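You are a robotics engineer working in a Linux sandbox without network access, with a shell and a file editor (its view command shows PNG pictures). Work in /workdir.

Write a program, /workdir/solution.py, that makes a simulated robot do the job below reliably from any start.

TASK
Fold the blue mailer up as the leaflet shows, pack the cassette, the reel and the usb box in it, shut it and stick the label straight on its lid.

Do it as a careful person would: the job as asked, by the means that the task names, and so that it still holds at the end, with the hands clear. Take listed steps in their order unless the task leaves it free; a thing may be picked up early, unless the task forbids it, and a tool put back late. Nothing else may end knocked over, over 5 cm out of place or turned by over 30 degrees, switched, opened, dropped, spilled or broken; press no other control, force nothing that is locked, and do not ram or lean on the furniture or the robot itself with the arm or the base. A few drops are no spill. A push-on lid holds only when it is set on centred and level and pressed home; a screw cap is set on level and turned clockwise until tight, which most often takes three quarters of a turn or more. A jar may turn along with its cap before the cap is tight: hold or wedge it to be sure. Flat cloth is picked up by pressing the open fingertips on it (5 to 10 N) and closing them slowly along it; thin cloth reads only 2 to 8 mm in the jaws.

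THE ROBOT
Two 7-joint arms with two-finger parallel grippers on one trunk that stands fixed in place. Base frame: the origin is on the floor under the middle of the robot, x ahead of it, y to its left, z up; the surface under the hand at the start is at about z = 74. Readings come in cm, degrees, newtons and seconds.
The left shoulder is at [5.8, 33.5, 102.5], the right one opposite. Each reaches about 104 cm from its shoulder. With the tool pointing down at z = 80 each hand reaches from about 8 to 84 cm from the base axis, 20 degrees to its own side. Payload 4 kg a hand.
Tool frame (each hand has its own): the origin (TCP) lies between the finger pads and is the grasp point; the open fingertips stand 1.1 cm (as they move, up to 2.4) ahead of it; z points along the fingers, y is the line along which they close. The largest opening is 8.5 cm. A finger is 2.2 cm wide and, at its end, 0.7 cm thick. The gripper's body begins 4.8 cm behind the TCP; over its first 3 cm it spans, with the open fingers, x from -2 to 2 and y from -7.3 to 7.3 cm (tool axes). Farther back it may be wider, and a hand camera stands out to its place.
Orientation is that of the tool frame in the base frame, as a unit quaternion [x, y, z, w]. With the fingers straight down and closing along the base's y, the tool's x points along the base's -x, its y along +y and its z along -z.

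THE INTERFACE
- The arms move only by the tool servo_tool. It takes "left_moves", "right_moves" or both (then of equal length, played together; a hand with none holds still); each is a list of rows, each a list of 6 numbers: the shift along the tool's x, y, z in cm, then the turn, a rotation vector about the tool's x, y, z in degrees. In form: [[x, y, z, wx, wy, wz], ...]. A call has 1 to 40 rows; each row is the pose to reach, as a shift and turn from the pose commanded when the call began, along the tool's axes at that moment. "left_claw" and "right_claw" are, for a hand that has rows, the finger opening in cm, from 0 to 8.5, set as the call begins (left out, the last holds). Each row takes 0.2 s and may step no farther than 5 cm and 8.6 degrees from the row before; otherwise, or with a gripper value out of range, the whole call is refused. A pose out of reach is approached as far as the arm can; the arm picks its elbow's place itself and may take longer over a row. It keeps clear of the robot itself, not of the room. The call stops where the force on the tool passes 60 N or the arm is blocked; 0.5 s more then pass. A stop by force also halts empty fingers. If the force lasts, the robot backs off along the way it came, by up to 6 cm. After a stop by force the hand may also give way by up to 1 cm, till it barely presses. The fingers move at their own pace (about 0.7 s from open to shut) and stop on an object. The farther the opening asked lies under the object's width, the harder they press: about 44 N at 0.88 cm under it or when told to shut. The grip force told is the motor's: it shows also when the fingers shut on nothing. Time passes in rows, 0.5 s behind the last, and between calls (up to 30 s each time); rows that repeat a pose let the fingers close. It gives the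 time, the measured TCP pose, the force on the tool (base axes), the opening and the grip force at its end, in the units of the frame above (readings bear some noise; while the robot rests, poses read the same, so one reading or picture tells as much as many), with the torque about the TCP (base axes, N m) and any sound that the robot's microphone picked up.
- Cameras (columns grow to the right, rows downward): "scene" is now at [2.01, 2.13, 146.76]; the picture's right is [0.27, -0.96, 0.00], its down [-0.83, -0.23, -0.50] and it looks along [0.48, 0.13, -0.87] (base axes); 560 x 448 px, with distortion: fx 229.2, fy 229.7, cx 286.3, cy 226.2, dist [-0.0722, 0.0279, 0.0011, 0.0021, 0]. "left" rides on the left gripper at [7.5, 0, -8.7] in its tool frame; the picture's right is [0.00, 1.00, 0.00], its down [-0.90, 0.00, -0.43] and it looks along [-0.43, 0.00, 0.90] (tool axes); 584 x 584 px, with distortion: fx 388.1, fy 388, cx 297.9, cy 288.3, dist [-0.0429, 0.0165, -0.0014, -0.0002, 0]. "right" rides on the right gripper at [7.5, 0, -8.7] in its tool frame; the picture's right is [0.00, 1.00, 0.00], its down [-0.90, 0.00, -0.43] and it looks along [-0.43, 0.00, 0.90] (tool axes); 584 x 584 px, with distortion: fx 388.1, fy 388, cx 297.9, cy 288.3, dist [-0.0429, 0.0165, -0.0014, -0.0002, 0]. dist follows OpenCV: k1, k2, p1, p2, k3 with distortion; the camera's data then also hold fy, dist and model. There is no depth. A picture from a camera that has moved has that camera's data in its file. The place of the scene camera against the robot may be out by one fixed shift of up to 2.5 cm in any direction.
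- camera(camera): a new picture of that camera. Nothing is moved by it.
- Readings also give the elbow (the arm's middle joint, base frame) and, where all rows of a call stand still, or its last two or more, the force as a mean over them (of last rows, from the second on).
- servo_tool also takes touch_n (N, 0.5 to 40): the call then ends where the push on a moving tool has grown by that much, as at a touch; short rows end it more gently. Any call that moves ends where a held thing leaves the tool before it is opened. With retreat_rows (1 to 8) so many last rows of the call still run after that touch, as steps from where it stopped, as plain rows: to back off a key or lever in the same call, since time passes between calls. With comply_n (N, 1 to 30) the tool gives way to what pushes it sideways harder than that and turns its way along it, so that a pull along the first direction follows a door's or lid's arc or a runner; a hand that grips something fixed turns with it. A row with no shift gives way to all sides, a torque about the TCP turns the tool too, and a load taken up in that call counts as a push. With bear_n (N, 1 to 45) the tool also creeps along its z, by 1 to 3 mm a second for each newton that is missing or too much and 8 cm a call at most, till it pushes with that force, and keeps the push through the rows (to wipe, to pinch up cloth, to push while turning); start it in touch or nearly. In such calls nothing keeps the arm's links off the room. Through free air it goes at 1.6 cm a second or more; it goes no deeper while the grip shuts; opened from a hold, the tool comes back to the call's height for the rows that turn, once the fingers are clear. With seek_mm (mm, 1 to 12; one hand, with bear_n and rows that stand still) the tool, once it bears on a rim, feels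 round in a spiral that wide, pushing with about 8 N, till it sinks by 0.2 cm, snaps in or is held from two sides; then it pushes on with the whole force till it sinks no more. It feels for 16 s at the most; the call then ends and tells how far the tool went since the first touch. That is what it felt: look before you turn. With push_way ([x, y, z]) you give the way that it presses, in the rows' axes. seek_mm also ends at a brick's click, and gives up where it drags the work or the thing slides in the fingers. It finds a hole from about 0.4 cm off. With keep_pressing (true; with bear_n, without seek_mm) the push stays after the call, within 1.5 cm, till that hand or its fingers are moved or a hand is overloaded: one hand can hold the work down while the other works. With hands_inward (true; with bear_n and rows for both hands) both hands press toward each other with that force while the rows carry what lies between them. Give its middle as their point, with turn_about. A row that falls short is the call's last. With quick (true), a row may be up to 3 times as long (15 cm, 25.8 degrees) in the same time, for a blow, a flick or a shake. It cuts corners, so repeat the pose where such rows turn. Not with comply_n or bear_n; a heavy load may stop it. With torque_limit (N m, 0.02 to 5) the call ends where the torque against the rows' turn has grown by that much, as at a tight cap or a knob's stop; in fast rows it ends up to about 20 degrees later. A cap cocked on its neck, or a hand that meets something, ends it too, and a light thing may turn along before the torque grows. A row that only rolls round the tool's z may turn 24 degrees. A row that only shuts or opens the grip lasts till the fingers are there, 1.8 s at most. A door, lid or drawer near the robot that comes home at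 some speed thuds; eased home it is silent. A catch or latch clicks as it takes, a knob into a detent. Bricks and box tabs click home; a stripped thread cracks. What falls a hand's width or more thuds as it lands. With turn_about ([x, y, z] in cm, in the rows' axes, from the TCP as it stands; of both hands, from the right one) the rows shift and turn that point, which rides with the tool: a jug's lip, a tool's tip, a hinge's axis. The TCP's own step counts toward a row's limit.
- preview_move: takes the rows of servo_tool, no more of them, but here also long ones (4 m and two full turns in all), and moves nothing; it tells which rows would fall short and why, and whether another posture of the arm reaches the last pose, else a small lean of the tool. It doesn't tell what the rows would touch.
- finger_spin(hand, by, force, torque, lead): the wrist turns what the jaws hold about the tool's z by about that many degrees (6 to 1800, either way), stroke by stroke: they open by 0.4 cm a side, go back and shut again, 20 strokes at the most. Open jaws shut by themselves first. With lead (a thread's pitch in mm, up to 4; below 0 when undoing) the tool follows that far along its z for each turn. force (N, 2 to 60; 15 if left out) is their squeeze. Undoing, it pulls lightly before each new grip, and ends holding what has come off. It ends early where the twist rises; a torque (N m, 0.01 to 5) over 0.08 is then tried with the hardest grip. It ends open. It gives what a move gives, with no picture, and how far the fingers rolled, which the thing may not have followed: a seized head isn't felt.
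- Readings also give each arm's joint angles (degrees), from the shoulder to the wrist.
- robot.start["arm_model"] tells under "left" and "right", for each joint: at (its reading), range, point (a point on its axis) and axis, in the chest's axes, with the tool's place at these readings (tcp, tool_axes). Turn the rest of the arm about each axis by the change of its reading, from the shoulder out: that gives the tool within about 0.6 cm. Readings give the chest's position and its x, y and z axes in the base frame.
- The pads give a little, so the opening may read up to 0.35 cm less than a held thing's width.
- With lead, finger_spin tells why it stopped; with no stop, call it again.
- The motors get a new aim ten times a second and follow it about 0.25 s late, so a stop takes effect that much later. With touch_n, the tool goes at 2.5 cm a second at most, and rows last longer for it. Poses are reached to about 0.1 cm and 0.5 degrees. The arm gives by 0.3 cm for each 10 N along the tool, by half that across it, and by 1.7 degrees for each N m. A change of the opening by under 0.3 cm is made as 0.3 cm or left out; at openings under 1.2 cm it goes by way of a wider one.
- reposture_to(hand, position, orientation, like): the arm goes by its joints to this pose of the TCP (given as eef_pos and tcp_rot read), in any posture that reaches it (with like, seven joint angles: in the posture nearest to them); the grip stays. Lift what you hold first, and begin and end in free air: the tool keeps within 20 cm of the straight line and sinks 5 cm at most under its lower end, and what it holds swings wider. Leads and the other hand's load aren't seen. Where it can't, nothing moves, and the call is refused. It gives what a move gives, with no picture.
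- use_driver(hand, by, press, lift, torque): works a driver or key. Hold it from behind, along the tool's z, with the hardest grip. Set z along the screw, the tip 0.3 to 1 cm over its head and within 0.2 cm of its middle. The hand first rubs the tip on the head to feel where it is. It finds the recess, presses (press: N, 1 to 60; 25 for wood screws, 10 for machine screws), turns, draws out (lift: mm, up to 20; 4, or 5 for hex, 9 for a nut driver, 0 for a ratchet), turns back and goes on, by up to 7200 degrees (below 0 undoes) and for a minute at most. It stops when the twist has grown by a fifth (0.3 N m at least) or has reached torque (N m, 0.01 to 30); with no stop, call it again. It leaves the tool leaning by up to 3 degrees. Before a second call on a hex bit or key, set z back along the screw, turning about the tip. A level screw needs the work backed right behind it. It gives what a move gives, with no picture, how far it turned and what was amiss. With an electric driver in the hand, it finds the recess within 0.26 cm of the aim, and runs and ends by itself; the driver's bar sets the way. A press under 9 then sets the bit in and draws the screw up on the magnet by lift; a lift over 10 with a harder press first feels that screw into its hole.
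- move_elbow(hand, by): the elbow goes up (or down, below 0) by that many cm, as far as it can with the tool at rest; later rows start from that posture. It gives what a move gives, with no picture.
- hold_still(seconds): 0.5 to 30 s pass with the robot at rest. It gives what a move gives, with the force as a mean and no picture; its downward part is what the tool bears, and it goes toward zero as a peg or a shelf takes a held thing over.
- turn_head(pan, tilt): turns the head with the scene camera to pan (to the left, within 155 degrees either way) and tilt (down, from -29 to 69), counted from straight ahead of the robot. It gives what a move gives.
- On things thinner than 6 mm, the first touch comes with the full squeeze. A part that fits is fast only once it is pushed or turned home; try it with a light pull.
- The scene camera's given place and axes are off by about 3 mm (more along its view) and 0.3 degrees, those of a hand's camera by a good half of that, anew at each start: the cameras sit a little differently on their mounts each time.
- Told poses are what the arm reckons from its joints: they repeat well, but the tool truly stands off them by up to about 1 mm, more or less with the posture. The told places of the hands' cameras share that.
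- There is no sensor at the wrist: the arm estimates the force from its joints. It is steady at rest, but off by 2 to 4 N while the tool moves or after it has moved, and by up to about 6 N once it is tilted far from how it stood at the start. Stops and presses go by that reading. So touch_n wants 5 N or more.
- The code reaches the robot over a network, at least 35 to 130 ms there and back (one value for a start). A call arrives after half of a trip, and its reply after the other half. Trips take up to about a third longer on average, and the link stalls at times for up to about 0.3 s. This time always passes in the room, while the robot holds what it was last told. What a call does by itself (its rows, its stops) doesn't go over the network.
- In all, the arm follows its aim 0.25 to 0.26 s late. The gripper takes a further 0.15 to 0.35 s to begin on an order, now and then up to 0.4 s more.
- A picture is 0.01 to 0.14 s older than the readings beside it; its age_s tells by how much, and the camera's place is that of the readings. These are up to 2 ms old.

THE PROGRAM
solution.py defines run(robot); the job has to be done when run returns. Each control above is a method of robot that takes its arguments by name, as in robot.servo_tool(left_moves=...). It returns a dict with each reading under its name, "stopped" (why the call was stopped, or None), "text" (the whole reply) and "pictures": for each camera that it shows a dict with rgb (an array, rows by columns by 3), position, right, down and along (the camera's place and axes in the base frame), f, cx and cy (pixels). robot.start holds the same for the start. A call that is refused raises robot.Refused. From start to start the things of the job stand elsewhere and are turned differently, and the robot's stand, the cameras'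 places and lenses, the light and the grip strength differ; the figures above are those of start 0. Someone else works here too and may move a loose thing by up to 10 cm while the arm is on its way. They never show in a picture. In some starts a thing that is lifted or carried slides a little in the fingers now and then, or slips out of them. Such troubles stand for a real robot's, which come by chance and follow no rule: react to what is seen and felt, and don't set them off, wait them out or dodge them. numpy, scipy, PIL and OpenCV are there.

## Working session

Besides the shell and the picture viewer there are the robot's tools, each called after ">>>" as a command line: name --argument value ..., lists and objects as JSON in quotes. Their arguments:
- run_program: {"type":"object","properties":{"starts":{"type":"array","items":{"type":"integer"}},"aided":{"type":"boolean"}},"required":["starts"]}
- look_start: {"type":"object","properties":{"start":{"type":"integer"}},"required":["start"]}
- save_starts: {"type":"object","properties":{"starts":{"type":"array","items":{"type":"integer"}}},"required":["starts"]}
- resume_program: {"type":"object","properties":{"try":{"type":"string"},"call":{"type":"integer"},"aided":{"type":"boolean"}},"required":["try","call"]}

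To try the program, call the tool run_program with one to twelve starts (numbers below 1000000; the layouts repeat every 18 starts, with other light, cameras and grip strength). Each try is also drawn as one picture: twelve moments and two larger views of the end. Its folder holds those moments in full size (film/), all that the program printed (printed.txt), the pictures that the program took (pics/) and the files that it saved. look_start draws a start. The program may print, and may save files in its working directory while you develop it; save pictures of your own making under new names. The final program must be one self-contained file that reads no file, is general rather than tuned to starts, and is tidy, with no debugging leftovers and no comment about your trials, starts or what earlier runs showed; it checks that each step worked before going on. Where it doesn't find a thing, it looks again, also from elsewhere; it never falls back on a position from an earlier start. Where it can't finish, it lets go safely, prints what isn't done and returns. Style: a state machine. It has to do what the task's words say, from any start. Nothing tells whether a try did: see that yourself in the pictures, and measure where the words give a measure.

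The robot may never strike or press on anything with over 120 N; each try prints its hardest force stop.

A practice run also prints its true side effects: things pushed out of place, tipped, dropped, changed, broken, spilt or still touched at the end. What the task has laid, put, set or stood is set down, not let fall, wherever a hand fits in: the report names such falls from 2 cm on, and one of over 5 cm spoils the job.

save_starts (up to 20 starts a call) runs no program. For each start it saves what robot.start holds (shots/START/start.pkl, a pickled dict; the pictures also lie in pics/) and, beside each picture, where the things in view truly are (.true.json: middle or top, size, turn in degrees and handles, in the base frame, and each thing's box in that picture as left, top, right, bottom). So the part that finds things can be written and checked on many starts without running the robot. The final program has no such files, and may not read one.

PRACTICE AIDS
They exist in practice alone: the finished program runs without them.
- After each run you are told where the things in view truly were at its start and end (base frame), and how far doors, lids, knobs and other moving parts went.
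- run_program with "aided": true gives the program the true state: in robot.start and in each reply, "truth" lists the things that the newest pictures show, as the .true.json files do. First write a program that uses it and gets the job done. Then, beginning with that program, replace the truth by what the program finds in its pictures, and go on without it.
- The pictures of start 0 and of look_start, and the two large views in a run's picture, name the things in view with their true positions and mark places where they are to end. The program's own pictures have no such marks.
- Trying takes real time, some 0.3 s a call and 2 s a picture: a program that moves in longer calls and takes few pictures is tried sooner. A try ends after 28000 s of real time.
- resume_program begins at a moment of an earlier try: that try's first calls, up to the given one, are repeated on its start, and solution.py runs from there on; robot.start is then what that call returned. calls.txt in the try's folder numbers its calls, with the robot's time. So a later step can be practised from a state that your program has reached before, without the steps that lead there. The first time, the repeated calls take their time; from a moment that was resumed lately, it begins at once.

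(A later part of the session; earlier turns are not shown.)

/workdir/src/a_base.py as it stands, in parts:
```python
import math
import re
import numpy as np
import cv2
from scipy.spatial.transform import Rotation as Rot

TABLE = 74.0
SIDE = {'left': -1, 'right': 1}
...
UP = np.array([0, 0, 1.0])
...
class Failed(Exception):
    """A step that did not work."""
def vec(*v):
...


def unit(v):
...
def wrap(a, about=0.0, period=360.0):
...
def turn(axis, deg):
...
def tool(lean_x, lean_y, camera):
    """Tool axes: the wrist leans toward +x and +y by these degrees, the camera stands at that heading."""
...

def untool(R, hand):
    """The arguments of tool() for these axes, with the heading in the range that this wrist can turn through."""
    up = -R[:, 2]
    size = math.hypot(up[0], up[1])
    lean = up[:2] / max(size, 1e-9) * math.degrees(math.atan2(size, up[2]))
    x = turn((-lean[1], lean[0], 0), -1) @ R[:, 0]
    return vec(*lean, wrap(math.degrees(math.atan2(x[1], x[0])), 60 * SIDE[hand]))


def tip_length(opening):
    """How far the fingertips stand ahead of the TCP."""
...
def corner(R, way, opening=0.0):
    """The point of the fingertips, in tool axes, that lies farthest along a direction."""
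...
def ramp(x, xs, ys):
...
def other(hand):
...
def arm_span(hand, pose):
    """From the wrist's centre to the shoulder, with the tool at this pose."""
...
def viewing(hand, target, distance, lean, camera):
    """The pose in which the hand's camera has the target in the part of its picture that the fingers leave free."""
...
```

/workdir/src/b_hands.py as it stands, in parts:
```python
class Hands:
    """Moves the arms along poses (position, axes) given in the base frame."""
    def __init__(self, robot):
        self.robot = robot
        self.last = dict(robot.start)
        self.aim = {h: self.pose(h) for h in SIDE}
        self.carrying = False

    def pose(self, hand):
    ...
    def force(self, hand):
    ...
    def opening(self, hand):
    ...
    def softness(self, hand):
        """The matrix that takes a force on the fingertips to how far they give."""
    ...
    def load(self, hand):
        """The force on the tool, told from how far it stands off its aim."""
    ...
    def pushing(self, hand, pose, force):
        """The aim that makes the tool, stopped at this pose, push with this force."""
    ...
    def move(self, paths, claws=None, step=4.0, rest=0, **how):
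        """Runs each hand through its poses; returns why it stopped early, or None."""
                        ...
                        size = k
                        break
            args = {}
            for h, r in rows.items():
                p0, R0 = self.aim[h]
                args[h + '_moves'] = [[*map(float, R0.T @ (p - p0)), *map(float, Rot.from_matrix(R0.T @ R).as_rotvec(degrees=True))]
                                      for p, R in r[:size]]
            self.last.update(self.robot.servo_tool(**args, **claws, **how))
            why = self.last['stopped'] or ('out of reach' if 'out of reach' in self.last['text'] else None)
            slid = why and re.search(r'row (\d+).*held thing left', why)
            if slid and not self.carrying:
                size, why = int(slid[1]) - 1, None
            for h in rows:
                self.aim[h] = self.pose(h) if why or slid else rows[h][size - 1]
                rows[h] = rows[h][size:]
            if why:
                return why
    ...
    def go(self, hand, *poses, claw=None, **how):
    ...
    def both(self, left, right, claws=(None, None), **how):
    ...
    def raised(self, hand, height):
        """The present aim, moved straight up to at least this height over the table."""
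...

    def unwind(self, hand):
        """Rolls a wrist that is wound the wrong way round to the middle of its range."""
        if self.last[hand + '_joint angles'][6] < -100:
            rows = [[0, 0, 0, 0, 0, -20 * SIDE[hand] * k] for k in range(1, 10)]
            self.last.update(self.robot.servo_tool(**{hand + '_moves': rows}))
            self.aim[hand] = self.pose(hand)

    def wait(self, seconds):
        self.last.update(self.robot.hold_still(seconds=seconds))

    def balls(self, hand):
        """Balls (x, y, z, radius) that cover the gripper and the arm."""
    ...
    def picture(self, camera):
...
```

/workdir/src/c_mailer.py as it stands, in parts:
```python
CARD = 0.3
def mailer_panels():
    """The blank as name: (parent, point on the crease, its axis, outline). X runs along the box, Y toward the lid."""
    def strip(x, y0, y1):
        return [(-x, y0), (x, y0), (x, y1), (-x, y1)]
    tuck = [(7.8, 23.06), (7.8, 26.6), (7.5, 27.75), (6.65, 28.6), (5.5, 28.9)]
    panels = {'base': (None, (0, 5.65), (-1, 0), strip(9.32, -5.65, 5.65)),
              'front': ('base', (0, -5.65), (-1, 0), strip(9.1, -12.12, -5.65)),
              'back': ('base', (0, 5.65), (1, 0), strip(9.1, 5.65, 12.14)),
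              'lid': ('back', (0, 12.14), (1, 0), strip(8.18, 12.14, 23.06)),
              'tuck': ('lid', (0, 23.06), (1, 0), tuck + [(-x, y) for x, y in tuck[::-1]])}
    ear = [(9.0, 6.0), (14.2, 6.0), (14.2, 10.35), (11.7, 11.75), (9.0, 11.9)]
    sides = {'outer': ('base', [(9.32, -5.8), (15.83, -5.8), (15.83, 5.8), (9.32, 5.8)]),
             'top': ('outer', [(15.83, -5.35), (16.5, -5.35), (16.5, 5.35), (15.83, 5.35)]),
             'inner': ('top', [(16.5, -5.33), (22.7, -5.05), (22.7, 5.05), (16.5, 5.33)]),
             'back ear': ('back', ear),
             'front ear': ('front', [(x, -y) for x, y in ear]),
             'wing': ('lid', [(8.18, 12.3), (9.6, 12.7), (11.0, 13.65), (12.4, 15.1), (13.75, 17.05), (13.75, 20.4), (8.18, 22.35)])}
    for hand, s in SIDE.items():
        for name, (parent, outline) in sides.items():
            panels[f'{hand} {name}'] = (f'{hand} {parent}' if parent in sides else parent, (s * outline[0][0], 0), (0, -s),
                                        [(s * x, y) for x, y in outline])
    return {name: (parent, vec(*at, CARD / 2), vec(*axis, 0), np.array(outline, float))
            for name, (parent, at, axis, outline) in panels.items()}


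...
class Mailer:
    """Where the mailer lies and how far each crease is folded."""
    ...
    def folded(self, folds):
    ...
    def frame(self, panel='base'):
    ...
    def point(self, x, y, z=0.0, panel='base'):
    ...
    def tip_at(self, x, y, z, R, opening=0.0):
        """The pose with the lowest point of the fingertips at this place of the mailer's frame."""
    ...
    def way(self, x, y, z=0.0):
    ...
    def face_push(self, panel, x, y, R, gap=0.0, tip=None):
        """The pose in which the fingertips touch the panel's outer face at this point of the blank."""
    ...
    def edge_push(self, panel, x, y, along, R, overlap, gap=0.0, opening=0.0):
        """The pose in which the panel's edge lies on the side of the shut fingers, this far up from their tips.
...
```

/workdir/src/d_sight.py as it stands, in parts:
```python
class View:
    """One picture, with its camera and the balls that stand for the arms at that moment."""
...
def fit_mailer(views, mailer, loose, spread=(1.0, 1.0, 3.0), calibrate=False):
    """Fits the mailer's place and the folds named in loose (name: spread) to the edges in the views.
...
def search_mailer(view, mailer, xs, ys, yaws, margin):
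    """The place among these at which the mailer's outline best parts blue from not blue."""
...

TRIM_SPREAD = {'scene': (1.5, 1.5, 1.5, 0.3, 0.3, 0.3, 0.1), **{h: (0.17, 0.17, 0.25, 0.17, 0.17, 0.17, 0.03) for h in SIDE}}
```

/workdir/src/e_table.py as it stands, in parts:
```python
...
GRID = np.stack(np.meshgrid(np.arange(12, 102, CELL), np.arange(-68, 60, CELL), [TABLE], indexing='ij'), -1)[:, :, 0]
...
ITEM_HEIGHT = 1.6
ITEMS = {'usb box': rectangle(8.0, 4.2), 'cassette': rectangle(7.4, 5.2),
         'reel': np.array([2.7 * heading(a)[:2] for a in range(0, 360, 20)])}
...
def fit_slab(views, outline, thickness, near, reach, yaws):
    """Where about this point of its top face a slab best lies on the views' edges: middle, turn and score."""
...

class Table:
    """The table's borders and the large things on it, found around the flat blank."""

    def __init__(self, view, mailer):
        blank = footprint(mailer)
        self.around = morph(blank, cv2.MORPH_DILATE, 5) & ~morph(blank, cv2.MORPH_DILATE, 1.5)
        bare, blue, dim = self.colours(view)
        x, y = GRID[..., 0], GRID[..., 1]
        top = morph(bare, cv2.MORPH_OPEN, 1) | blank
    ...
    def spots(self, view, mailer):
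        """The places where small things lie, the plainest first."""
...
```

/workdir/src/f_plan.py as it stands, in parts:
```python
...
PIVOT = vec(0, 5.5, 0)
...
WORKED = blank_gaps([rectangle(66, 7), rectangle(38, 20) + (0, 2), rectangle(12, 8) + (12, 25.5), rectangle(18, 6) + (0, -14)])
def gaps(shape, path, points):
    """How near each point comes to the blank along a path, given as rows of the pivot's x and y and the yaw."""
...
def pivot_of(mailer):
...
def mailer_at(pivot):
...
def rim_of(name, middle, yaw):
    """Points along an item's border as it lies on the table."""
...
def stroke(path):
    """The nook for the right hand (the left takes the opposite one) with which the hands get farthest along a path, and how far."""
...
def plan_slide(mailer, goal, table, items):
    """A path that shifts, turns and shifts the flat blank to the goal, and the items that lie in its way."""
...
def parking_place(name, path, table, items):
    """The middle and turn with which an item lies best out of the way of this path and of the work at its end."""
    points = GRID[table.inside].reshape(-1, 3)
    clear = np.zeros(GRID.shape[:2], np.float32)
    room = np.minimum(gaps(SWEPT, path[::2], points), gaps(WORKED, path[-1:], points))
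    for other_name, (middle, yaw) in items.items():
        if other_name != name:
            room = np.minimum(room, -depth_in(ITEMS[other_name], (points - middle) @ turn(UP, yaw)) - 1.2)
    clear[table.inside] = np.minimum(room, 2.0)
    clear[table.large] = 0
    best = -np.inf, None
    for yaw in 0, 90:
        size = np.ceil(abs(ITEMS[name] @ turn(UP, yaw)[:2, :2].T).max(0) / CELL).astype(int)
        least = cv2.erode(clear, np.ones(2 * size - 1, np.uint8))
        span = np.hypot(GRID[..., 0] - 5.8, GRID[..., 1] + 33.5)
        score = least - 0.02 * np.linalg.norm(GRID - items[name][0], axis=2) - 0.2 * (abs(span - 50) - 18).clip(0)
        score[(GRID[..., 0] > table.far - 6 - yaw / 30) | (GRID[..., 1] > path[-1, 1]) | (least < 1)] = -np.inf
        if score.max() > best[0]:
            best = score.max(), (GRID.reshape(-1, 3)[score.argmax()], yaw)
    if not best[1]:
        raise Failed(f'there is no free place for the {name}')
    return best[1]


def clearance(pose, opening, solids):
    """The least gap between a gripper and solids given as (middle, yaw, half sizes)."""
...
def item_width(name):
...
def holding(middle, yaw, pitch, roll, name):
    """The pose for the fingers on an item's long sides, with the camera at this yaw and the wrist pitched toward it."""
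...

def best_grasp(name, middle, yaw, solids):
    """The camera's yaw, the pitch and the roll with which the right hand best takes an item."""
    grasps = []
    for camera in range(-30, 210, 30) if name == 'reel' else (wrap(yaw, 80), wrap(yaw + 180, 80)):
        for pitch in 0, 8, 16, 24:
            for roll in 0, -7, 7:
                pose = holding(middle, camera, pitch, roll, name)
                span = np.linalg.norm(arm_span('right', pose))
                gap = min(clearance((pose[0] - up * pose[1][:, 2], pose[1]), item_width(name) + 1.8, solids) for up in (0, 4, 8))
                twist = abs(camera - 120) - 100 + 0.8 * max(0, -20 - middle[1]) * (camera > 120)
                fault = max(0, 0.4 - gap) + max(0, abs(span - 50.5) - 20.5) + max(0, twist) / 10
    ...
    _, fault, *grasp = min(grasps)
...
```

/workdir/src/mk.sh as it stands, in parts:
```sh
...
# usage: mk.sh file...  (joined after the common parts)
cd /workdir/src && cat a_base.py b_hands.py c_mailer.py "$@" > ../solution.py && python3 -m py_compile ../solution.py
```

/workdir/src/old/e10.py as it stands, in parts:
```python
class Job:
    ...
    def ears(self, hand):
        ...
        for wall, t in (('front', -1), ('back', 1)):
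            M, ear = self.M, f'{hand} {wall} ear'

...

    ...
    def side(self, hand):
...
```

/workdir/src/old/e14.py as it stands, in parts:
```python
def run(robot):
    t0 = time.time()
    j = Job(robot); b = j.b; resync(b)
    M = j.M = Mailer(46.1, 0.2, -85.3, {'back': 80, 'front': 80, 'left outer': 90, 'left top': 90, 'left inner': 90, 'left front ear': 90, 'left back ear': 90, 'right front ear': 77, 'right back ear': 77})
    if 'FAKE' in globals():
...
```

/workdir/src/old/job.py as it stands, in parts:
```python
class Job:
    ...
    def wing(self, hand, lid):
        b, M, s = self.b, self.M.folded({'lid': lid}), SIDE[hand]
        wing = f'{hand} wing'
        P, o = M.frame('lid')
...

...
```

```bash
cd /workdir/src; cat > g_body.py <<'E'


HOME = {hand: (vec(42, -33 * s, TABLE + 34), tool(0, 0, 130 * s)) for hand, s in SIDE.items()}
HOME_JOINTS = [-16, 8, -18, 92, 2, 80, 127]
PACKING = {'usb box': (-2.2, 0), 'cassette': (1.8, 0), 'reel': (1.6, 1)}


class Worker:
    """What the robot knows of the work, and the looks and small moves that the steps share."""

    def __init__(self, robot):
        self.hands = Hands(robot)
        self.trims = {camera: np.zeros(7) for camera in TRIM_SPREAD}
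        self.mailer = self.table = self.scene = self.held = None
        self.items, self.packed = {}, []

    def view(self, camera):
        b = self.hands
        return View(camera, b.picture(camera), np.vstack([b.balls(hand) for hand in SIDE if hand != camera]), self.trims)

    def go_home(self):
        b = self.hands
        b.both([b.raised('left', 30)], [b.raised('right', 30)], (0, 0))
        for hand in SIDE:
            b.reposture(hand, HOME[hand], HOME_JOINTS)

    def look(self, expected=None):
        """Both hands stand back, and the mailer is found again. expected names the folds that may have changed."""
        b, guess = self.hands, self.mailer.folded(expected or {})
        flat = guess.folds['back'] < 45
        poses = [viewing(hand, guess.point(0, 5 * flat, 4), 36, (-4, -38 * s), 155 * s) for hand, s in SIDE.items()]
        b.both([poses[0]], [poses[1]], (0, 0), rest=1)
        self.mailer = find_mailer([self.view(camera) for camera in self.trims], guess, expected or {})

    def find_items(self):
        """Looks for the items that are not yet packed, first from the head, then at each spot from the right hand."""
        b = self.hands
        self.go_home()
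        self.scene, fits = self.view('scene'), []
        for spot in self.table.spots(self.scene, self.mailer):
            top = spot + (self.scene.eye - spot) * (1, 1, 0) / 80 + ITEM_HEIGHT * UP
            if all(np.linalg.norm(top - middle) > 3.5 or score < 0.2 for score, _, middle, _ in fits):
                pose = viewing('right', top, 30, (-11, 5), 150)
                b.go('right', b.raised('right', 26), (vec(*pose[0][:2], TABLE + 26), pose[1]), pose, rest=1)
                views = [self.scene, self.view('right')]
                for name in set(ITEMS) - set(self.packed):
                    middle, yaw, score = fit_item(views, name, top, 2.8)
                    fits.append((score, name, middle, yaw))
        b.go('right', b.raised('right', 26))
        self.items = {}
        for score, name, middle, yaw in sorted(fits, key=lambda fit: -fit[0]):
            if score > 0.14 and name not in self.items and all(np.linalg.norm(middle - m) > 3.5 for m, _ in self.items.values()):
                self.items[name] = middle, yaw

    def solids(self, but):
        """What the right hand has to miss when it takes an item."""
        M = self.mailer
        solids = [(vec(self.table.far + 5, 0, TABLE), 0, vec(5, 200, 11.5))]
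        solids += [(middle, yaw, vec(*ITEMS[name].max(0), 0)) for name, (middle, yaw) in self.items.items() if name != but]
        if M.folds['back'] > 45:
            solids += [(M.point(0, 0), M.yaw, vec(9.5, 5.8, 6.7)), (M.point(0, 7, 12), M.yaw, vec(13.8, 1.5, 5.5)), (M.point(0, 8, 20), M.yaw, vec(8, 1.5, 3.5))]
        return solids

    def beside(self, pose, height):
        """A pose at this height from which the right hand passes the standing box and the fence."""
        M, (p, R) = self.mailer, pose
        x, y, _ = (p - M.point(0, 0)) @ M.frame()[0]
        p = M.point(max(x, 23), y) if M.folds['back'] > 45 else p
        return vec(min(p[0], self.table.far - 11), p[1], TABLE + height + 2.4), R

    def take(self, name):
        """Checks that the item still lies where it did, and grips it. Returns the grasp's pitch and extra height."""
        b, width = self.hands, item_width(name)
        for looked in False, True:
            middle, yaw = self.items[name]
            grasp = best_grasp(name, middle, yaw, self.solids(name))
            if not grasp:
                raise Failed(f'the {name} lies out of the fingers\' reach')
            p, R = holding(middle, *grasp, name)
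            if not looked:
                high = vec(*p[:2], TABLE + 26), R
                b.go('right', self.beside(b.aim['right'], 20), self.beside(high, 20), (p - 12 * R[:, 2], R), claw=width + 1.8, rest=1)
                view = self.view('right')
                middle, yaw, _ = fit_item([self.scene, view], name, middle, 0.9)
                if fit_slab([view], ITEMS[name], ITEM_HEIGHT, middle, 0.3, [yaw])[2] < 0.1:
                    self.items = {}
                    raise Failed(f'the {name} is no longer where it was')
                self.items[name] = middle, yaw
        b.go('right', (p - 10 * R[:, 2], R), (p - 3 * R[:, 2], R))
        self.items.pop(name)
        b.go('right', (p, R), touch_n=12, step=1, rest=1)
        b.go('right', (p, R), claw=width - 0.3, rest=3)
        if abs(b.opening('right') - width) > 0.45 or b.last['right_grip_force'] < 8:
            raise Failed(f'the fingers did not get the {name}')
        self.held, b.carrying = name, True
        return grasp[1], 3 * abs(R[2, 1])

    def set_down(self, pose):
        """Lowers the held item to this pose, or till it bears on something, and opens the fingers."""
        b = self.hands
        if b.move({'right': [pose]}, touch_n=10, step=0.7, rest=1) and b.opening('right') < item_width(self.held) - 1:
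            raise Failed(f'the {self.held} slipped out of the fingers')
        short, b.carrying = b.aim['right'][0][2] - pose[0][2], False
        b.go('right', b.aim['right'], claw=item_width(self.held) + 0.8, rest=2)
        self.held = None
        return short

    def hold(self, hand, x, y, R, force=22, brace=(0, 0), via=()):
        """Presses the shut fingers on the card at this place of the mailer's frame."""
        b, M = self.hands, self.mailer
        on = M.tip_at(x, y, CARD, R)
        b.go(hand, *via, M.tip_at(x, y, 0.9, R), on, b.pushing(hand, on, -force / 2 * UP), b.pushing(hand, on, M.way(*brace, -force)), rest=1)

    def hold_tray(self, hand):
        M, s = self.mailer, SIDE[hand]
        R = M.tool(13 * s, -1, -90 - 45 * s)
        self.hold(hand, 2.8 * s, 0.3, R, via=[M.tip_at(5 * s, -3, 15, R), M.tip_at(3 * s, -0.7, 9, R), M.tip_at(2.8 * s, 0.1, 4, R)])

    def let_go(self, hand, *via):
        p, R = self.hands.pose(hand)
        self.hands.go(hand, (p, R), (p + 1.5 * UP, R), *via)

    def leave_tray(self, hand):
        M, s, R = self.mailer, SIDE[hand], self.hands.aim[hand][1]
        self.let_go(hand, M.tip_at(3 * s, -0.7, 9, R), M.tip_at(6 * s, -3, 14, R), M.tip_at(14 * s, -4, 16, R))

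    def floor(self, hand):
        """How much higher than reckoned the upright fingers, which press lightly, have met the table."""
        b = self.hands
        return float(np.clip(b.pose(hand)[0][2] - tip_length(0) - TABLE, -0.15, 0.15)) if b.load(hand)[2] > 2 else 0.0

    def pry(self, hand, edge, inward, force, angles):
        """Pushes the fingertips against a card's edge on the table and lifts it by friction along edge(angle)."""
        b = self.hands
        p, R = edge(0)
        b.go(hand, (p - 1.5 * inward + 1.5 * UP, R), (p - inward + 0.3 * UP, R), (p - inward - 0.22 * UP, R), rest=2)
        base = (self.floor(hand) - 0.05) * UP
        extra = base + b.softness(hand) @ (force * inward - 3 * UP)
        for _ in range(4):
            b.go(hand, (p + extra, R), step=0.7, rest=1)
            short = force + b.load(hand) @ inward
            if short < 2:
                break
            extra = extra + b.softness(hand) @ ((short + 1) * inward)
        shift = (b.pose(hand)[0] - p) * (1, 1, 0) + base + b.softness(hand) @ (force * inward)
        b.go(hand, *[(edge(a)[0] + shift, R) for a in angles], rest=4)

    def wall_grip(self, hand, mailer, height=3.2):
        R = mailer.tool(0, -14)
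        return mailer.point(8.98 * SIDE[hand], -2.4, height) - R[:, 2] * tip_length(1), R

    def grip_wall(self, hand):
        b, M = self.hands, self.mailer
        p, R = self.wall_grip(hand, M, 9)
        b.go(hand, (p + M.way(6 * SIDE[hand], -3, 3), R), (p, R), self.wall_grip(hand, M), claw=3.2, rest=1)
        b.go(hand, b.aim[hand], claw=0.3, rest=3)
        if not 0.5 < b.opening(hand) < 1.6:
            raise Failed(f'the {hand} hand did not get the side wall')

    def leave_wall(self, hand):
        b = self.hands
        p, R = b.aim[hand]
        b.go(hand, (p, R), claw=3, rest=2)
        b.go(hand, (p - 6 * R[:, 2], R), (p - 6 * R[:, 2] + self.mailer.way(10 * SIDE[hand], -2, 4), R))

    def place(self, gap):
        """Where the mailer is best worked on, with this gap between its middle and the things on the left."""
        t = self.table
        x = float(np.clip(47, t.near + 14.5, t.near + 20))
        return Mailer(x, min(ramp(x, (44, 47), (-3, -1)), GRID[t.large][:, 1].min() - gap), -90, self.mailer.folds)

    def off_place(self, goal, slack):
        M = self.mailer
        return max(abs(M.x - goal.x), abs(M.y - goal.y), abs(wrap(M.yaw - goal.yaw)) / 4) > slack

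    def shift(self, hand, goal):
        """Takes the tray to the goal by a finished side wall."""
        b = self.hands
        self.grip_wall(hand)
        b.go(hand, self.wall_grip(hand, goal, 3.25), step=1.5, rest=1)
        self.mailer = goal
        self.leave_wall(hand)
        self.look()

    def back_off(self):
        """After a trouble: sets down what is held, frees both hands and lifts them clear."""
        b = self.hands
        b.aim = {hand: b.pose(hand) for hand in SIDE}
        b.carrying, self.held = False, None
        for hand in sorted(SIDE, key=lambda hand: b.force(hand)[2]):
            p, R = b.aim[hand]
            if b.last[hand + '_grip_force'] > 5 and b.opening(hand) > 0.2:
                b.move({hand: [(p, R)]}, {hand: min(8.5, b.opening(hand) + 1.5)}, rest=3)
            if p[2] < TABLE + 22:
                b.move({hand: [(p - 7 * R[:, 2], R)]}, step=2)
                b.move({hand: [b.raised(hand, 26)]})
E
cat > h_job.py <<'E'


class Job(Worker):
    """The states. Each checks on the last look whether its step is done and then names the next; else it does the step and looks."""

    def survey(self):
        """find the mailer, the table and the label"""
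        b = self.hands
        b.last.update(b.robot.turn_head(pan=3, tilt=58))
        self.go_home()
        scene = self.view('scene')
        M = search_mailer(scene, Mailer(50, 0, 0), np.arange(26, 76, 2.0), np.arange(-36, 32, 2.0), range(0, 360, 8), 1.6)
        M = search_mailer(scene, M, M.x + np.arange(-2, 2.1, 0.5), M.y + np.arange(-2, 2.1, 0.5), M.yaw + np.arange(-6, 7, 2), 0.6)
        rough, _ = fit_mailer([scene], M, {})
        views = []
        for hand, s in SIDE.items():
            for camera in 180, 90 * s:
                b.go(hand, viewing(hand, rough.point(*PIVOT), 35, (-6, -6 * s), camera), rest=1)
                views.append(self.view(hand))
            b.go(hand, b.raised(hand, 32), HOME[hand])
        M = search_mailer(views[0], rough, rough.x + np.arange(-4, 4.1, 0.5), rough.y + np.arange(-4, 4.1, 0.5), [rough.yaw], 0.6)
        M, _ = fit_mailer(views, M, {})
        self.trims['scene'][:3] += scene.axes.T @ vec(M.x - rough.x, M.y - rough.y, 0)
        for _ in range(2):
            M, share = fit_mailer([scene] + views, M, {}, calibrate=True)
        if share < 0.7:
            raise Failed('the flat mailer was not found')
        self.mailer, self.table = M, Table(scene, M)
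        return self.arrange,

    def arrange(self):
        """clear the items away and turn the blank square to the robot"""
        if len(self.items) < len(ITEMS):
            self.find_items()
            return self.arrange,
        goal = self.place(26)
        path, hit = plan_slide(self.mailer, goal, self.table, self.items) if self.off_place(goal, 1.0) else (pivot_of(self.mailer)[None], [])
        hit += [name for name, item in self.items.items() if gaps(WORKED, path[-1:], rim_of(name, *item)).min() < 0.3]
        if hit:
            self.park(hit[0], path)
        elif len(path) > 1:
            self.slide(path)
        else:
            return self.open_up,
        return self.arrange,

    def park(self, name, path):
        b = self.hands
        middle, yaw = parking_place(name, path, self.table, self.items)
        middle = middle + ITEM_HEIGHT * UP
        pitch, extra = self.take(name)
        camera = min(range(0, 210, 30) if name == 'reel' else (yaw, yaw + 180), key=lambda a: grasp_fault(name, middle, (a, pitch, 0), self.solids(name)))
        p, R = holding(middle, camera, pitch, 0, name)
        start = b.aim['right']
        b.go('right', (start[0] + 3.5 * UP, start[1]), self.beside(start, 4), self.beside((p, R), 4), (p + 3.5 * UP, R), (p + (1 + extra) * UP, R), step=3)
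        self.set_down((p + extra * UP, R))
        b.go('right', (p - 12 * R[:, 2], R))
        self.items[name] = middle, yaw
        self.go_home()
        self.scene = self.view('scene')

    def slide(self, path):
        """Moves the flat blank along as much of the path as the hands reach, caged by a fingertip in two opposite nooks."""
        b = self.hands
        count, nook = stroke(path)

        def fingers(hand, pivot, z, out=0.0):
            M, at = mailer_at(pivot), SIDE[hand] * nook
            return M.tip_at(*(at + out * np.sign(at))[:2], z, M.tool(0, 0, 90 + 90 * np.sign(at[0])))
        first, last = path[0], path[count - 1]
        b.both(*[[b.raised(h, 22), fingers(h, first, 22, 0.8), fingers(h, first, 1.5, 0.8), fingers(h, first, 0.4, 0.8), fingers(h, first, -0.2, 0.8)] for h in SIDE], (0, 0), rest=2)
        z = {hand: self.floor(hand) + 0.04 for hand in SIDE}
        b.both(*[[fingers(h, first, z[h], 0.8)] + [fingers(h, pivot, z[h]) for pivot in path[:count]] for h in SIDE], step=10, rest=1)
        b.both(*[[fingers(h, last, z[h], 0.5), fingers(h, last, 3, 0.5), fingers(h, last, 18)] for h in SIDE])
        self.mailer = mailer_at(last)
        self.look()

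    def open_up(self):
        """get the lid and the front wall off the table"""
        b, M = self.hands, self.mailer
        if M.folds['back'] > 6 and M.folds['front'] > 12:
            return self.back_wall,
        far, near, R = M.tool(8, 0, 90), M.tool(0, 0), M.tool(0, -ramp(M.x, (43, 47), (22, 30)))
        b.both([M.tip_at(-6, -13, 15, near), M.tip_at(-3.5, -14.2, 2, near)], [M.tip_at(14, 6, 20, far), M.tip_at(3, 9, 8, far)])
        self.hold('right', 3, 9, far, 26, (0, -4))
        flat = M.folded({'front': 0, 'back': 0})
        self.pry('left', lambda a: flat.folded({'base': a}).edge_push('front', -3.5, -12.12, (1, 0), near, 0.05), M.way(0, 1), 12, (3, 8, 14, 20, 26, 31, 36, 42))
        arc = lambda a: flat.folded({'front': a}).edge_push('front', -3.5, -12.12, (1, 0), R, 2.0)
        b.go('left', M.tip_at(-3.5, -12, 12, near), M.tip_at(-3.5, -15, 11, near), M.tip_at(-3.5, -15, 4, R), M.tip_at(-3.5, -14, 0.2, R), arc(28), step=3)
        self.let_go('right', M.tip_at(3, 9, 4, far), M.tip_at(4, 0, 4, far))
        self.hold('right', 4, 0, far)
        b.go('left', *map(arc, (35, 42, 52)), rest=3)
        b.go('left', arc(38), M.tip_at(-3.5, -16, 3, R), M.tip_at(-6, -15, 10, R))
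        self.let_go('right', M.tip_at(6, 0, 12, far))
        self.look({'front': 21, 'back': 11})
        return self.open_up,

    def behind_lid(self, hand):
        """The way from beside the box to behind its standing lid."""
        M, s = self.mailer, SIDE[hand]
        return [M.tip_at(22 * s, 0, 17, M.tool(30 * s, 0, -90 - 90 * s)), M.tip_at(22 * s, 8, 15, M.tool(40 * s, 10, 90)), M.tip_at(19 * s, 16, 14, M.tool(55 * s, 20, 90))]

    def back_wall(self):
        """fold the back wall up"""
        b, M = self.hands, self.mailer
        now = M.folds['back']
        if now > 80:
            return self.front_wall,
        tilt = ramp(self.table.far - M.x, (30, 37), (-28, -5))

        def raise_lid(a):
            R = M.tool(ramp(a, (20, 70), (40, 50)), ramp(a, (20, 80), (tilt, 16)), 90)
            return M.folded({'back': a, 'lid': 0, 'tuck': 0}).edge_push('tuck', 7.8, 24.5, (0, 1), R, 2.0)

        def push_lid(a, height=5.4):
            R = M.tool(ramp(a, (112, 140), (50, 15)), ramp(a, (90, 120, 140), (20, 8, 12)), 90)
            return M.folded({'back': a, 'lid': -max(0, a - 128) * 1.1}).face_push('back', ramp(a, (112, 140), (6.5, 3.5)), 5.65 + height, R)
        holder = M.tool(-10, -41)
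        if now < 50:
            start = raise_lid(now - 3)
            b.go('right', M.tip_at(17, 12, 20, start[1]), (start[0] + M.way(5, 0, 8), start[1]), (start[0] + M.way(5, 0, 0), start[1]))
            sweep = [*map(raise_lid, np.arange(now - 3, 81, 6)), push_lid(86, 17), push_lid(90, 13)]
        else:
            b.go('right', *self.behind_lid('right'))
            sweep = [push_lid(now - 25, 13), push_lid(now, 13), push_lid(90, 13)]
        self.hold('left', -4, -3.3, holder, via=[M.tip_at(-6, -4, 9, holder), M.tip_at(-4, -3.3, 4, holder)])
        b.go('right', *sweep, push_lid(94, 10), push_lid(102, 9), push_lid(110, 7), *map(push_lid, (116, 124, 132, 140, 148, 156, 165)))
        b.wait(3)
        b.go('right', push_lid(171), push_lid(177))
        b.wait(9)
        p, R = push_lid(78, 9)
        b.go('right', *map(push_lid, (165, 150, 135, 120)), push_lid(105, 6), push_lid(92, 7), (p, R), (p + M.way(3, 5, 2), R), *self.behind_lid('right')[::-1])
        self.let_go('left', M.tip_at(-4, -3.3, 4, holder), M.tip_at(-8, -5, 12, holder))
        self.look({'back': 88, 'lid': -20, 'left back ear': -20, 'right back ear': -20})
        return self.back_wall,

    def front_wall(self):
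        """fold the front wall up"""
        b, M = self.hands, self.mailer
        now = M.folds['front']
        if now > 80:
            return self.ear, 'left', 'front'
        holder, low = M.tool(16, -14), M.tool(0, -18)
        self.hold('right', 4.2, 2.4, holder, 25, via=[M.tip_at(6, -2, 14, holder), M.tip_at(4.2, 2, 3, holder)])

        def arc(a):
            return M.folded({'front': a}).edge_push('front', -6.3, -12.12, (1, 0), M.tool(-ramp(a, (30, 90), (0, 10)), -ramp(a, (90, 125), (18, 5))), 1.4)
        b.go('left', M.tip_at(-8, -14.5, 12, low), M.tip_at(-6, -14.5, 5, low), M.tip_at(-6, -14.5, 0.2 + now / 20 * (now > 35), low), *map(arc, np.linspace(now + 2, 165, 15)))
        b.wait(3)
        b.go('left', arc(171))
        b.wait(6)
        b.go('left', *map(arc, (160, 150, 135, 115, 95, 75)), M.tip_at(-6, -12, 8, low), M.tip_at(-14, -10, 14, low))
        self.let_go('right', M.tip_at(4.2, 1.5, 6, holder), M.tip_at(7, -2, 14, holder))
        self.look({'front': 88, 'left front ear': -40, 'right front ear': -40, 'left back ear': -40, 'right back ear': -40})
        return self.front_wall,

    def ear(self, hand, wall):
        """fold the ears in"""
        b, M, s = self.hands, self.mailer, SIDE[hand]
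        ear = f'{hand} {wall} ear'
        now = M.folds[ear]
        if now > 76:
            return (self.ear, hand, 'back') if wall == 'front' else (self.ear, 'right', 'front') if hand == 'left' else (self.square, 'left')

        def arc(a, gap=0.0):
            if wall == 'back':
                R, y = M.tool(s * ramp(a, (30, 90, 150), (45, 30, 22)), ramp(a, (-45, 0, 60, 150), (20, 8, -10, -14))), 8.4
            else:
                R, y = M.tool(s * ramp(a, (0, 90), (8, 20)), ramp(a, (100, 150), (0, 6))), -8.4
            return M.folded({ear: a}).face_push(ear, s * ramp(a, (20, 60), (13.2, 12.8)), y, R, gap)
        self.hold_tray(other(hand))
        p, R = arc(now, 1.5)
        b.go(hand, M.tip_at(20 * s, -2, 14, R), (p + M.way(6 * s, 0, 6), R), (p + M.way(3 * s, 0, 0), R), (p, R), *map(arc, np.arange(now + 6, 148, 13)), arc(154))
        b.wait(5)
        b.go(hand, *map(arc, (140, 125, 105, 85, 70)), M.tip_at(16 * s, 0, 4, M.tool(30 * s, -5)), M.tip_at(18 * s, -3, 14, M.tool(30 * s, -5)))
        self.leave_tray(other(hand))
        self.look({ear: 89})
        return self.ear, hand, wall

    def square(self, side):
        """stand the front and back walls square"""
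        b, M = self.hands, self.mailer
        if min(M.folds['back'], M.folds['front']) > 87.5:
            return self.pry_side, side
        self.hold_tray('left')
        if M.folds['back'] <= 89:
            R = M.tool(55, 22, 90)
            push = lambda a, gap=0.0: M.folded({'back': 81 + a / 3, 'lid': -21 + a}).face_push('lid', 6, 20, R, gap)
            clear = M.face_push('lid', 6, 20, R, 2)
            b.go('right', *self.behind_lid('right'), clear, push(10), push(18), push(26), rest=3)
            b.go('right', push(15), push(0, 2), *self.behind_lid('right')[::-1])
        if M.folds['front'] <= 89:
            R = M.tool(28, -4)
            push = lambda a, gap=0.0: M.folded({'front': a}).face_push('front', 7.6, -10.9, R, gap)
            b.go('right', M.tip_at(18, -7, 14, R), M.tip_at(14, -9, 8, R), push(M.folds['front'] - 3, 1.5), push(85), push(93), rest=2)
            b.go('right', push(80, 1.5), M.tip_at(16, -8, 10, R))
        self.leave_tray('left')
        self.look({'back': 91, 'front': 91, 'lid': -9})
        return self.square, side

    def pry_side(self, hand):
        """get a side wall off the table"""
        b, M, s = self.hands, self.mailer, SIDE[hand]
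        outer, top, inner = (f'{hand} {name}' for name in ('outer', 'top', 'inner'))
        if M.point(22.7 * s, 0, 0, inner)[2] > TABLE + 1.4:
            return self.raise_side, hand
        self.hold_tray(other(hand))
        R = M.tool(0, 0, 90 + 90 * s)
        b.go(hand, M.tip_at(23 * s, -3, 15, M.tool(0, 0)), M.tip_at(24.5 * s, 0, 10, M.tool(0, 0, -90 - 45 * s)), M.tip_at(24.5 * s, 0, 3, R))
        self.pry(hand, lambda g: M.folded({outer: 0, top: g / 2, inner: g / 2}).edge_push(inner, 22.7 * s, 0, (0, s), R, 0.05), M.way(-s, 0), 11, (5, 12, 20, 28, 36, 44, 52))
        b.go(hand, M.tip_at(25 * s, 0, 6, R), M.tip_at(23 * s, -3, 14, M.tool(0, 0)))
        self.leave_tray(other(hand))
        self.look({top: 4, inner: 16})
        return self.pry_side, hand

    def raise_side(self, hand):
        """fold a side wall up"""
        b, M, s = self.hands, self.mailer, SIDE[hand]
        outer, top, inner = (f'{hand} {name}' for name in ('outer', 'top', 'inner'))
        if M.folds[outer] > 25:
            return self.roll_side, hand

        def up(a, overlap=2.0):
            return M.folded({outer: a, top: a / 6, inner: 18 + min(a / 2, 15)}).edge_push(inner, 22.7 * s, 0, (0, s), M.tool(s * ramp(a, (10, 60), (35, 50)), 0), overlap)
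        self.hold_tray(other(hand))
        R = up(0)[1]
        b.go(hand, M.tip_at(25 * s, 0, 14, R), M.tip_at(25 * s, 0, 5, R), M.tip_at(24 * s, 0, 0.25, R), up(0, 1.4), up(4, 1.5), up(9, 1.7), *map(up, range(16, 73, 8)), rest=5)
        b.go(hand, up(55), up(38), M.tip_at(22 * s, 0, 8, M.tool(55 * s, 0)), M.tip_at(22 * s, -2, 15, M.tool(40 * s, 0)))
        self.leave_tray(other(hand))
        self.look({outer: 37, top: 4, inner: 18})
        return self.raise_side, hand

    def roll_side(self, hand):
        """roll an inner wall over till its tabs click"""
        b, M, s = self.hands, self.mailer, SIDE[hand]
        outer, top, inner = (f'{hand} {name}' for name in ('outer', 'top', 'inner'))
        if M.folds[outer] > 82 and M.folds[top] + M.folds[inner] > 168:
            return (self.make_room,) if hand == 'right' else (self.pack,)
        bent = lambda a, g: M.folded({outer: a, top: min(g / 2, 42), inner: g - min(g / 2, 42)})

        def push(a, g, gap=0.0):
            R = turn(M.way(0, 1), 55 * s) @ M.tool(0, -10)
            y = np.sign(R[:, 1] @ M.way(-s, 0)) * (3.6 + ramp(a + g, (120, 145), (0.7, 0)))
            return bent(a, g).face_push(inner, 21.2 * s, 2.2, R, gap, tip=vec(0, y, tip_length(7.2)))

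        def pinch(g, height, tilt):
            S = bent(90, g)
            span = S.point(21.2 * s, 0, 0, inner) - S.point((9.32 + height) * s, 0, 0, outer)
            lean = math.degrees(math.atan2(max(span[2], 0), span @ M.way(-s, 0))) if g < 150 else 0
            R = turn(M.way(0, 1), s * lean) @ M.tool(0, -tilt)
            w = abs(span @ R[:, 1])
            return S.face_push(outer, (9.32 + height) * s, 2.2, R, tip=vec(0, np.sign(R[:, 1] @ M.way(s, 0)) * w / 2, tip_length(w))), w
        self.hold_tray(other(hand))
        now = M.folds[outer], M.folds[top] + M.folds[inner]
        p, R = push(*now, 2)
        b.go(hand, (p + M.way(3 * s, -2, 9), R), (p + M.way(2 * s, 0, 2), R), claw=7.2)
        b.go(hand, (p, R), *[push(a, g) for a, g in (now, (48, 30), (60, 40), (74, 48), (87, 55)) if a >= min(now[0], 87)])
        for g, height, tilt in (65, 4.2, 10), (80, 4.2, 10), (95, 4.2, 10), (110, 4.2, 10), (125, 4.0, 14), (140, 3.2, 22), (155, 2.7, 33), (168, 2.4, 33):
            pose, w = pinch(g, height, tilt)
            b.go(hand, pose, claw=w, rest=1)
            if g == 95:
                self.leave_tray(other(hand))
        (p, R), _ = pinch(180, 2.2, 33)
        p = p + M.way(-0.2 * s, 0)
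        b.go(hand, (p, R), claw=1.3, rest=3)
        down = lambda z, force: b.pushing(hand, (vec(p[0], p[1], TABLE + z), R), -force * UP)
        b.heard = ''
        for _ in range(5):
            b.go(hand, down(3.5, 8), down(3.45, 18), rest=2)
            b.go(hand, b.aim[hand], claw=0, rest=4)
            b.go(hand, down(3.45, 5), claw=1.6, rest=3)
            b.go(hand, down(3.4, 15), down(3.28, 28), rest=4)
            if 'click' in b.heard:
                break
        b.go(hand, (p, R), claw=2.5, rest=3)
        b.go(hand, (p - 8 * R[:, 2] + 2 * UP, R), (p - 8 * R[:, 2] + M.way(8 * s, 0, 8), R))
        self.look({outer: 90, top: 92, inner: 88})
        return self.roll_side, hand

    def make_room(self):
        """move the tray so that the left hand gets at its side"""
        goal = self.place(34)
        if self.mailer.y < goal.y + 0.8:
            return self.square, 'left'
        self.shift('right', goal)
        return self.make_room,

    def pack(self):
        """pack the cassette, the reel and the usb box"""
        b, M = self.hands, self.mailer
        todo = [name for name in PACKING if name not in self.packed]
        if not todo:
            return self.tuck,
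        if self.off_place(self.place(26), 2.5):
            self.shift('left', self.place(26))
            return self.pack,
        name = todo[0]
        if name not in self.items or not self.scene:
            self.find_items()
            return self.pack,
        x, layer = PACKING[name]
        pitch, extra = self.take(name)
        middle = M.point(x, 0.35, CARD + (layer + 1) * ITEM_HEIGHT + extra)
        p, R = holding(middle, M.yaw - 90, pitch, 0, name)
        start, over = b.aim['right'], (vec(*p[:2], TABLE + 12) + M.way(0, -pitch / 12), R)
        b.go('right', (start[0] + 3.5 * UP, start[1]), self.beside(start, 4), self.beside(over, 5), self.beside(over, 9.6), over, (p + 1.5 * UP, R), step=3)
        self.set_down((p, R))
        self.packed.append(name)
        if name == 'usb box':
            R = M.tool(0, -4)
            b.go('right', M.tip_at(x, 0.35, 3.2, R))
            b.go('right', M.tip_at(1.2, 0.35, 3.2, R), claw=0, rest=3)
            b.go('right', M.tip_at(1.2, 0.35, 1, R), M.tip_at(-1.7, 0.35, 1, R), M.tip_at(-0.7, 0.35, 1, R), step=1.5)
        b.go('right', (b.aim['right'][0] - 9 * R[:, 2], R))
        self.look()
        return self.pack,

    def tuck(self):
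        """fold the lid's tuck flap"""
        b, M = self.hands, self.mailer
        now = M.folds['tuck']
        if now > 52:
            return self.wing, 'right'

        def pinch(a, out=0.0):
            S = M.folded({'tuck': a})
            P = S.frame('tuck')[0]
            R = facing(-P[:, 0] * math.cos(0.4) - P[:, 1] * math.sin(0.4), P[:, 1])
            return S.point(5.2, 25.3, CARD / 2, 'tuck') - (tip_length(0.3) + out) * R[:, 2], R
        self.grip_wall('left')
        b.go('right', M.tip_at(18, 2, 20, M.tool(40, 0, 180)), pinch(now, 6), pinch(now), claw=3.5)
        b.go('right', pinch(now), claw=0, rest=3)
        b.go('right', *map(pinch, np.arange(now + 7, 110, 7)), pinch(110))
        b.wait(5)
        b.go('right', *map(pinch, np.linspace(110, 68, 6)))
        b.go('right', pinch(68), claw=2.5, rest=3)
        b.go('right', pinch(68, 6), pinch(68, 11))
        self.leave_wall('left')
        self.look({'tuck': 64})
        return self.tuck,

    def wing(self, hand):
        """fold the lid's wings"""
        b, M, s = self.hands, self.mailer, SIDE[hand]
        wing = f'{hand} wing'
        now = M.folds[wing]
        if now > 92:
            return (self.wing, 'left') if hand == 'right' else (self.shut,)
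        out, up, front = (M.frame('lid')[0] * (s, 1, 1)).T
        R = facing(-0.857 * out - 0.214 * front - 0.469 * up, up)
        y = np.sign(R[:, 1] @ front)

        def sweep(a, reach, w, gap=0.0):
            S = M.folded({wing: a})
            n = R.T @ S.frame(wing)[0][:, 2]
            return S.face_push(wing, (8.18 + reach) * s, 18.2, R, gap + 1.1 * abs(n[0]), tip=vec(0, y * (w / 2 + 0.7 * (n[1] * y > 0)), tip_length(w)))
        away = lambda p: (p + 12 * out + 9 * front + 3 * UP, M.tool(40 * s, 0, 90 + 90 * s))
        self.grip_wall(other(hand))
        p, _ = sweep(now, 4.6, 5.6, 2.5 if now < 45 else 1)
        b.go(hand, away(p), (p + 6 * out + UP, R), (p, R), claw=5.6)
        b.go(hand, *[sweep(a, ramp(a, (45, 100), (4.6, 4.2)), 5.6) for a in np.arange(now, 108, 14)], sweep(114, 4.2, 5.6))
        closing = [(128, 3.8, 4), (143, 3.4, 2.4), (158, 3.2, 1.3)]
        for a, reach, w in closing:
            b.go(hand, sweep(a, reach, w), claw=w, rest=1)
        b.wait(6)
        for a, reach, w in closing[1::-1]:
            b.go(hand, sweep(a, reach, w), claw=w)
        p, _ = sweep(90, 4.2, 5.6)
        b.go(hand, sweep(110, 4.2, 5.6), (p, R), (p + 5 * out, R), away(p), claw=5.6)
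        self.leave_wall(other(hand))
        self.look({wing: 101})
        return self.wing, hand

    def shut(self):
        """shut the lid with its flaps inside"""
        b, M = self.hands, self.mailer
        now = M.folds['lid']
        if now + M.folds['back'] > 177:
            return self.label,

        def straddle(lid, up=0.0):
            S = M.folded({'lid': lid, 'tuck': ramp(lid, (35, 53), (107, 123))})
            R = M.tool(0, -ramp(lid, (-12, 30, 60), (-7, 8, 22)), 0)
            across = R[:, 1] * np.sign(R[:, 1] @ M.way(0, -1))
            back, fore = S.frame('lid')[0], S.frame('tuck')[0]
            a, c = (S.point(0, 23.06, CARD / 2, 'lid') - P[:, 2] * CARD / 2 for P in (back, fore))
            down = np.linalg.lstsq(np.array([back[:, 1], fore[:, 1]]).T, 4.7 * across - (c - a), rcond=None)[0][0]
            return a - down * back[:, 1] + across * 4.7 / 2 - (tip_length(4.7) + up) * R[:, 2], R

        def push(lid, w):
            R = M.tool(0, -ramp(lid, (65, 85), (22, 0)), 0)
            return M.folded({'lid': lid}).face_push('lid', 0, 19.4, R, tip=vec(0, np.sign(R[:, 1] @ M.way(0, 1)) * w / 2, tip_length(w)))
        R = M.tool(38, 24, 90)
        stop = lambda gap, z=2.5: (M.point(0, 5.8 + gap, z) - R @ corner(R, M.way(0, -1)), R)
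        p, Rp = straddle(now - 3, 5.5)
        b.go('left', (p + M.way(-14, -3, 2), M.tool(-15, 0, 0)), (p, Rp), straddle(now - 3, 3), claw=4.7)
        b.go('left', straddle(now - 3), step=1)
        b.go('left', *map(straddle, np.arange(now + 2, 33, 5)), straddle(max(now, 35)))
        around = [M.tip_at(22, 2, 14, M.tool(20, 5, 180)), M.tip_at(18, 11, 8, R), stop(4, 5), stop(1.5)]
        b.go('right', *around)
        b.go('right', stop(-0.1), step=1, rest=1)
        for lid in 41, 49, 54, 58, 62, 66:
            b.go('left', straddle(lid))
        b.go('left', push(66, 7), claw=7, rest=2)
        b.go('left', *[push(lid, 7) for lid in (69, 72, 76, 80, 83, 86, 90, 92)], b.pushing('left', push(92, 7), -10 * UP), rest=1)
        b.wait(6)
        p, Rp = push(90, 7)
        b.go('left', (p + 5 * UP, Rp), (p + M.way(-10, 0, 12), Rp))
        b.go('right', *around[::-1])
        self.look({'lid': 90, 'tuck': 88})
        return self.shut,

    def label(self):
        """stick the label on the lid"""
        return None


def run(robot):
    job = Job(robot)
    state, visits = (job.survey,), Counter()
    while state:
        step, *args = state
        visits[state] += 1
        if visits[state] > (14 if step in (job.arrange, job.pack) else 5):
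            print(f'Not done: {step.__doc__}, and all that comes after it.')
            return
        try:
            state = step(*args)
        except (Failed, robot.Refused) as trouble:
            print(f'Trying to {step.__doc__}: {trouble}')
            job.back_off()
            if job.mailer:
                job.look()
E
python3 - <<'E'
s=open('a_base.py').read()
s=s.replace("import re\n","import re\nfrom collections import Counter\n\n")
s=s.replace('''def untool(R, hand):''','''def facing(way, camera):
    """Tool axes with the fingers along this way and the camera on that side."""
    z = unit(way)
    x = unit(camera - (camera @ z) * z)
    return np.array([x, np.cross(z, x), z]).T


def untool(R, hand):''')
open('a_base.py','w').write(s)
s=open('b_hands.py').read()
old=s[s.index("    def unwind"):s.index("    def wait")]
s=s.replace(old,'''    def reposture(self, hand, pose, joints):
        """Takes the arm to a pose, by its joints if they stand far from these."""
        if abs(vec(*self.last[hand + '_joint angles']) - joints).max() > 60:
            self.last.update(self.robot.reposture_to(hand=hand, position=pose[0].tolist(), orientation=Rot.from_matrix(pose[1]).as_quat().tolist(), like=joints))
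            self.aim[hand] = self.pose(hand)
        self.go(hand, pose)

''')
s=s.replace("        self.carrying = False\n","        self.carrying, self.heard = False, ''\n")
s=s.replace("            why = self.last['stopped']","            self.heard += ' '.join(re.findall('heard.*', self.last['text']))\n            why = self.last['stopped']")
open('b_hands.py','w').write(s)
s=open('f_plan.py').read()
old=s[s.index("def best_grasp"):]
s=s.replace(old,'''def grasp_fault(name, middle, grasp, solids):
    """How badly the right hand gets at an item with this camera yaw, pitch and roll: under 20 where it can."""
    camera, pitch, roll = grasp
    p, R = holding(middle, *grasp, name)
    span = np.linalg.norm(arm_span('right', (p, R)))
    gap = min(clearance((p - up * R[:, 2], R), item_width(name) + 1.8, solids) for up in (0, 4, 8))
    twist = max(-60 - camera, camera - 215 + 0.8 * max(0, -20 - middle[1]))
    return 20 * (max(0, 0.4 - gap) + max(0, abs(span - 50.5) - 20.5)) + 2 * max(0, twist) + abs(roll) + 0.3 * pitch + 0.02 * abs(camera - 150)


def best_grasp(name, middle, yaw, solids):
    """The camera's yaw, the pitch and the roll with which the right hand best takes an item, or None."""
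    cameras = range(-30, 210, 30) if name == 'reel' else (wrap(yaw, 70), wrap(yaw + 180, 70))
    grasps = [(camera, pitch, roll) for camera in cameras for pitch in (4, 11, 18, 25) for roll in (0, -7, 7)]
    fault, grasp = min((grasp_fault(name, middle, grasp, solids), grasp) for grasp in grasps)
    return grasp if fault < 30 else None
''')
s=s.replace("    clear[table.inside] = np.minimum(room, 2.0)","    clear[table.inside] = np.minimum(np.minimum(room, points[:, 1] - table.right + 0.3), 2.0)")
open('f_plan.py','w').write(s)
s=open('e_table.py').read()
s=s.replace('''class Table:''','''def fit_item(views, name, near, reach):
    return fit_slab(views, ITEMS[name], ITEM_HEIGHT, near, reach, [0] if name == 'reel' else range(0, 180, 6))


class Table:''')
open('e_table.py','w').write(s)
s=open('d_sight.py').read()
s=s.replace('''TRIM_SPREAD = {''','''def find_mailer(views, guess, changed):
    """The mailer as the views show it, from a guess in which the folds named in changed may be far off."""
    loose = {name: 12.0 if name in changed else 4.0 for name, fold in guess.folds.items() if fold or name in changed}
    mailer, share = fit_mailer(views, guess, loose)
    return mailer


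TRIM_SPREAD = {''')
open('d_sight.py','w').write(s)
E
grep -n "heard" -r ../runs/037_start6/printed.txt | head -2
```

```text
28:322 home 77.29 1.6: back=90 front=91 LT=93 lid=-10 RBE=90 RFE=90 RI=92 RO=90 RT=88 RW=1 | 46.1,-0.0,-82.5 t0 | lF[-2,0,0]L[0,0,0] rF[1,1,31]L[-1,3,28] ['heard: click, click']
```

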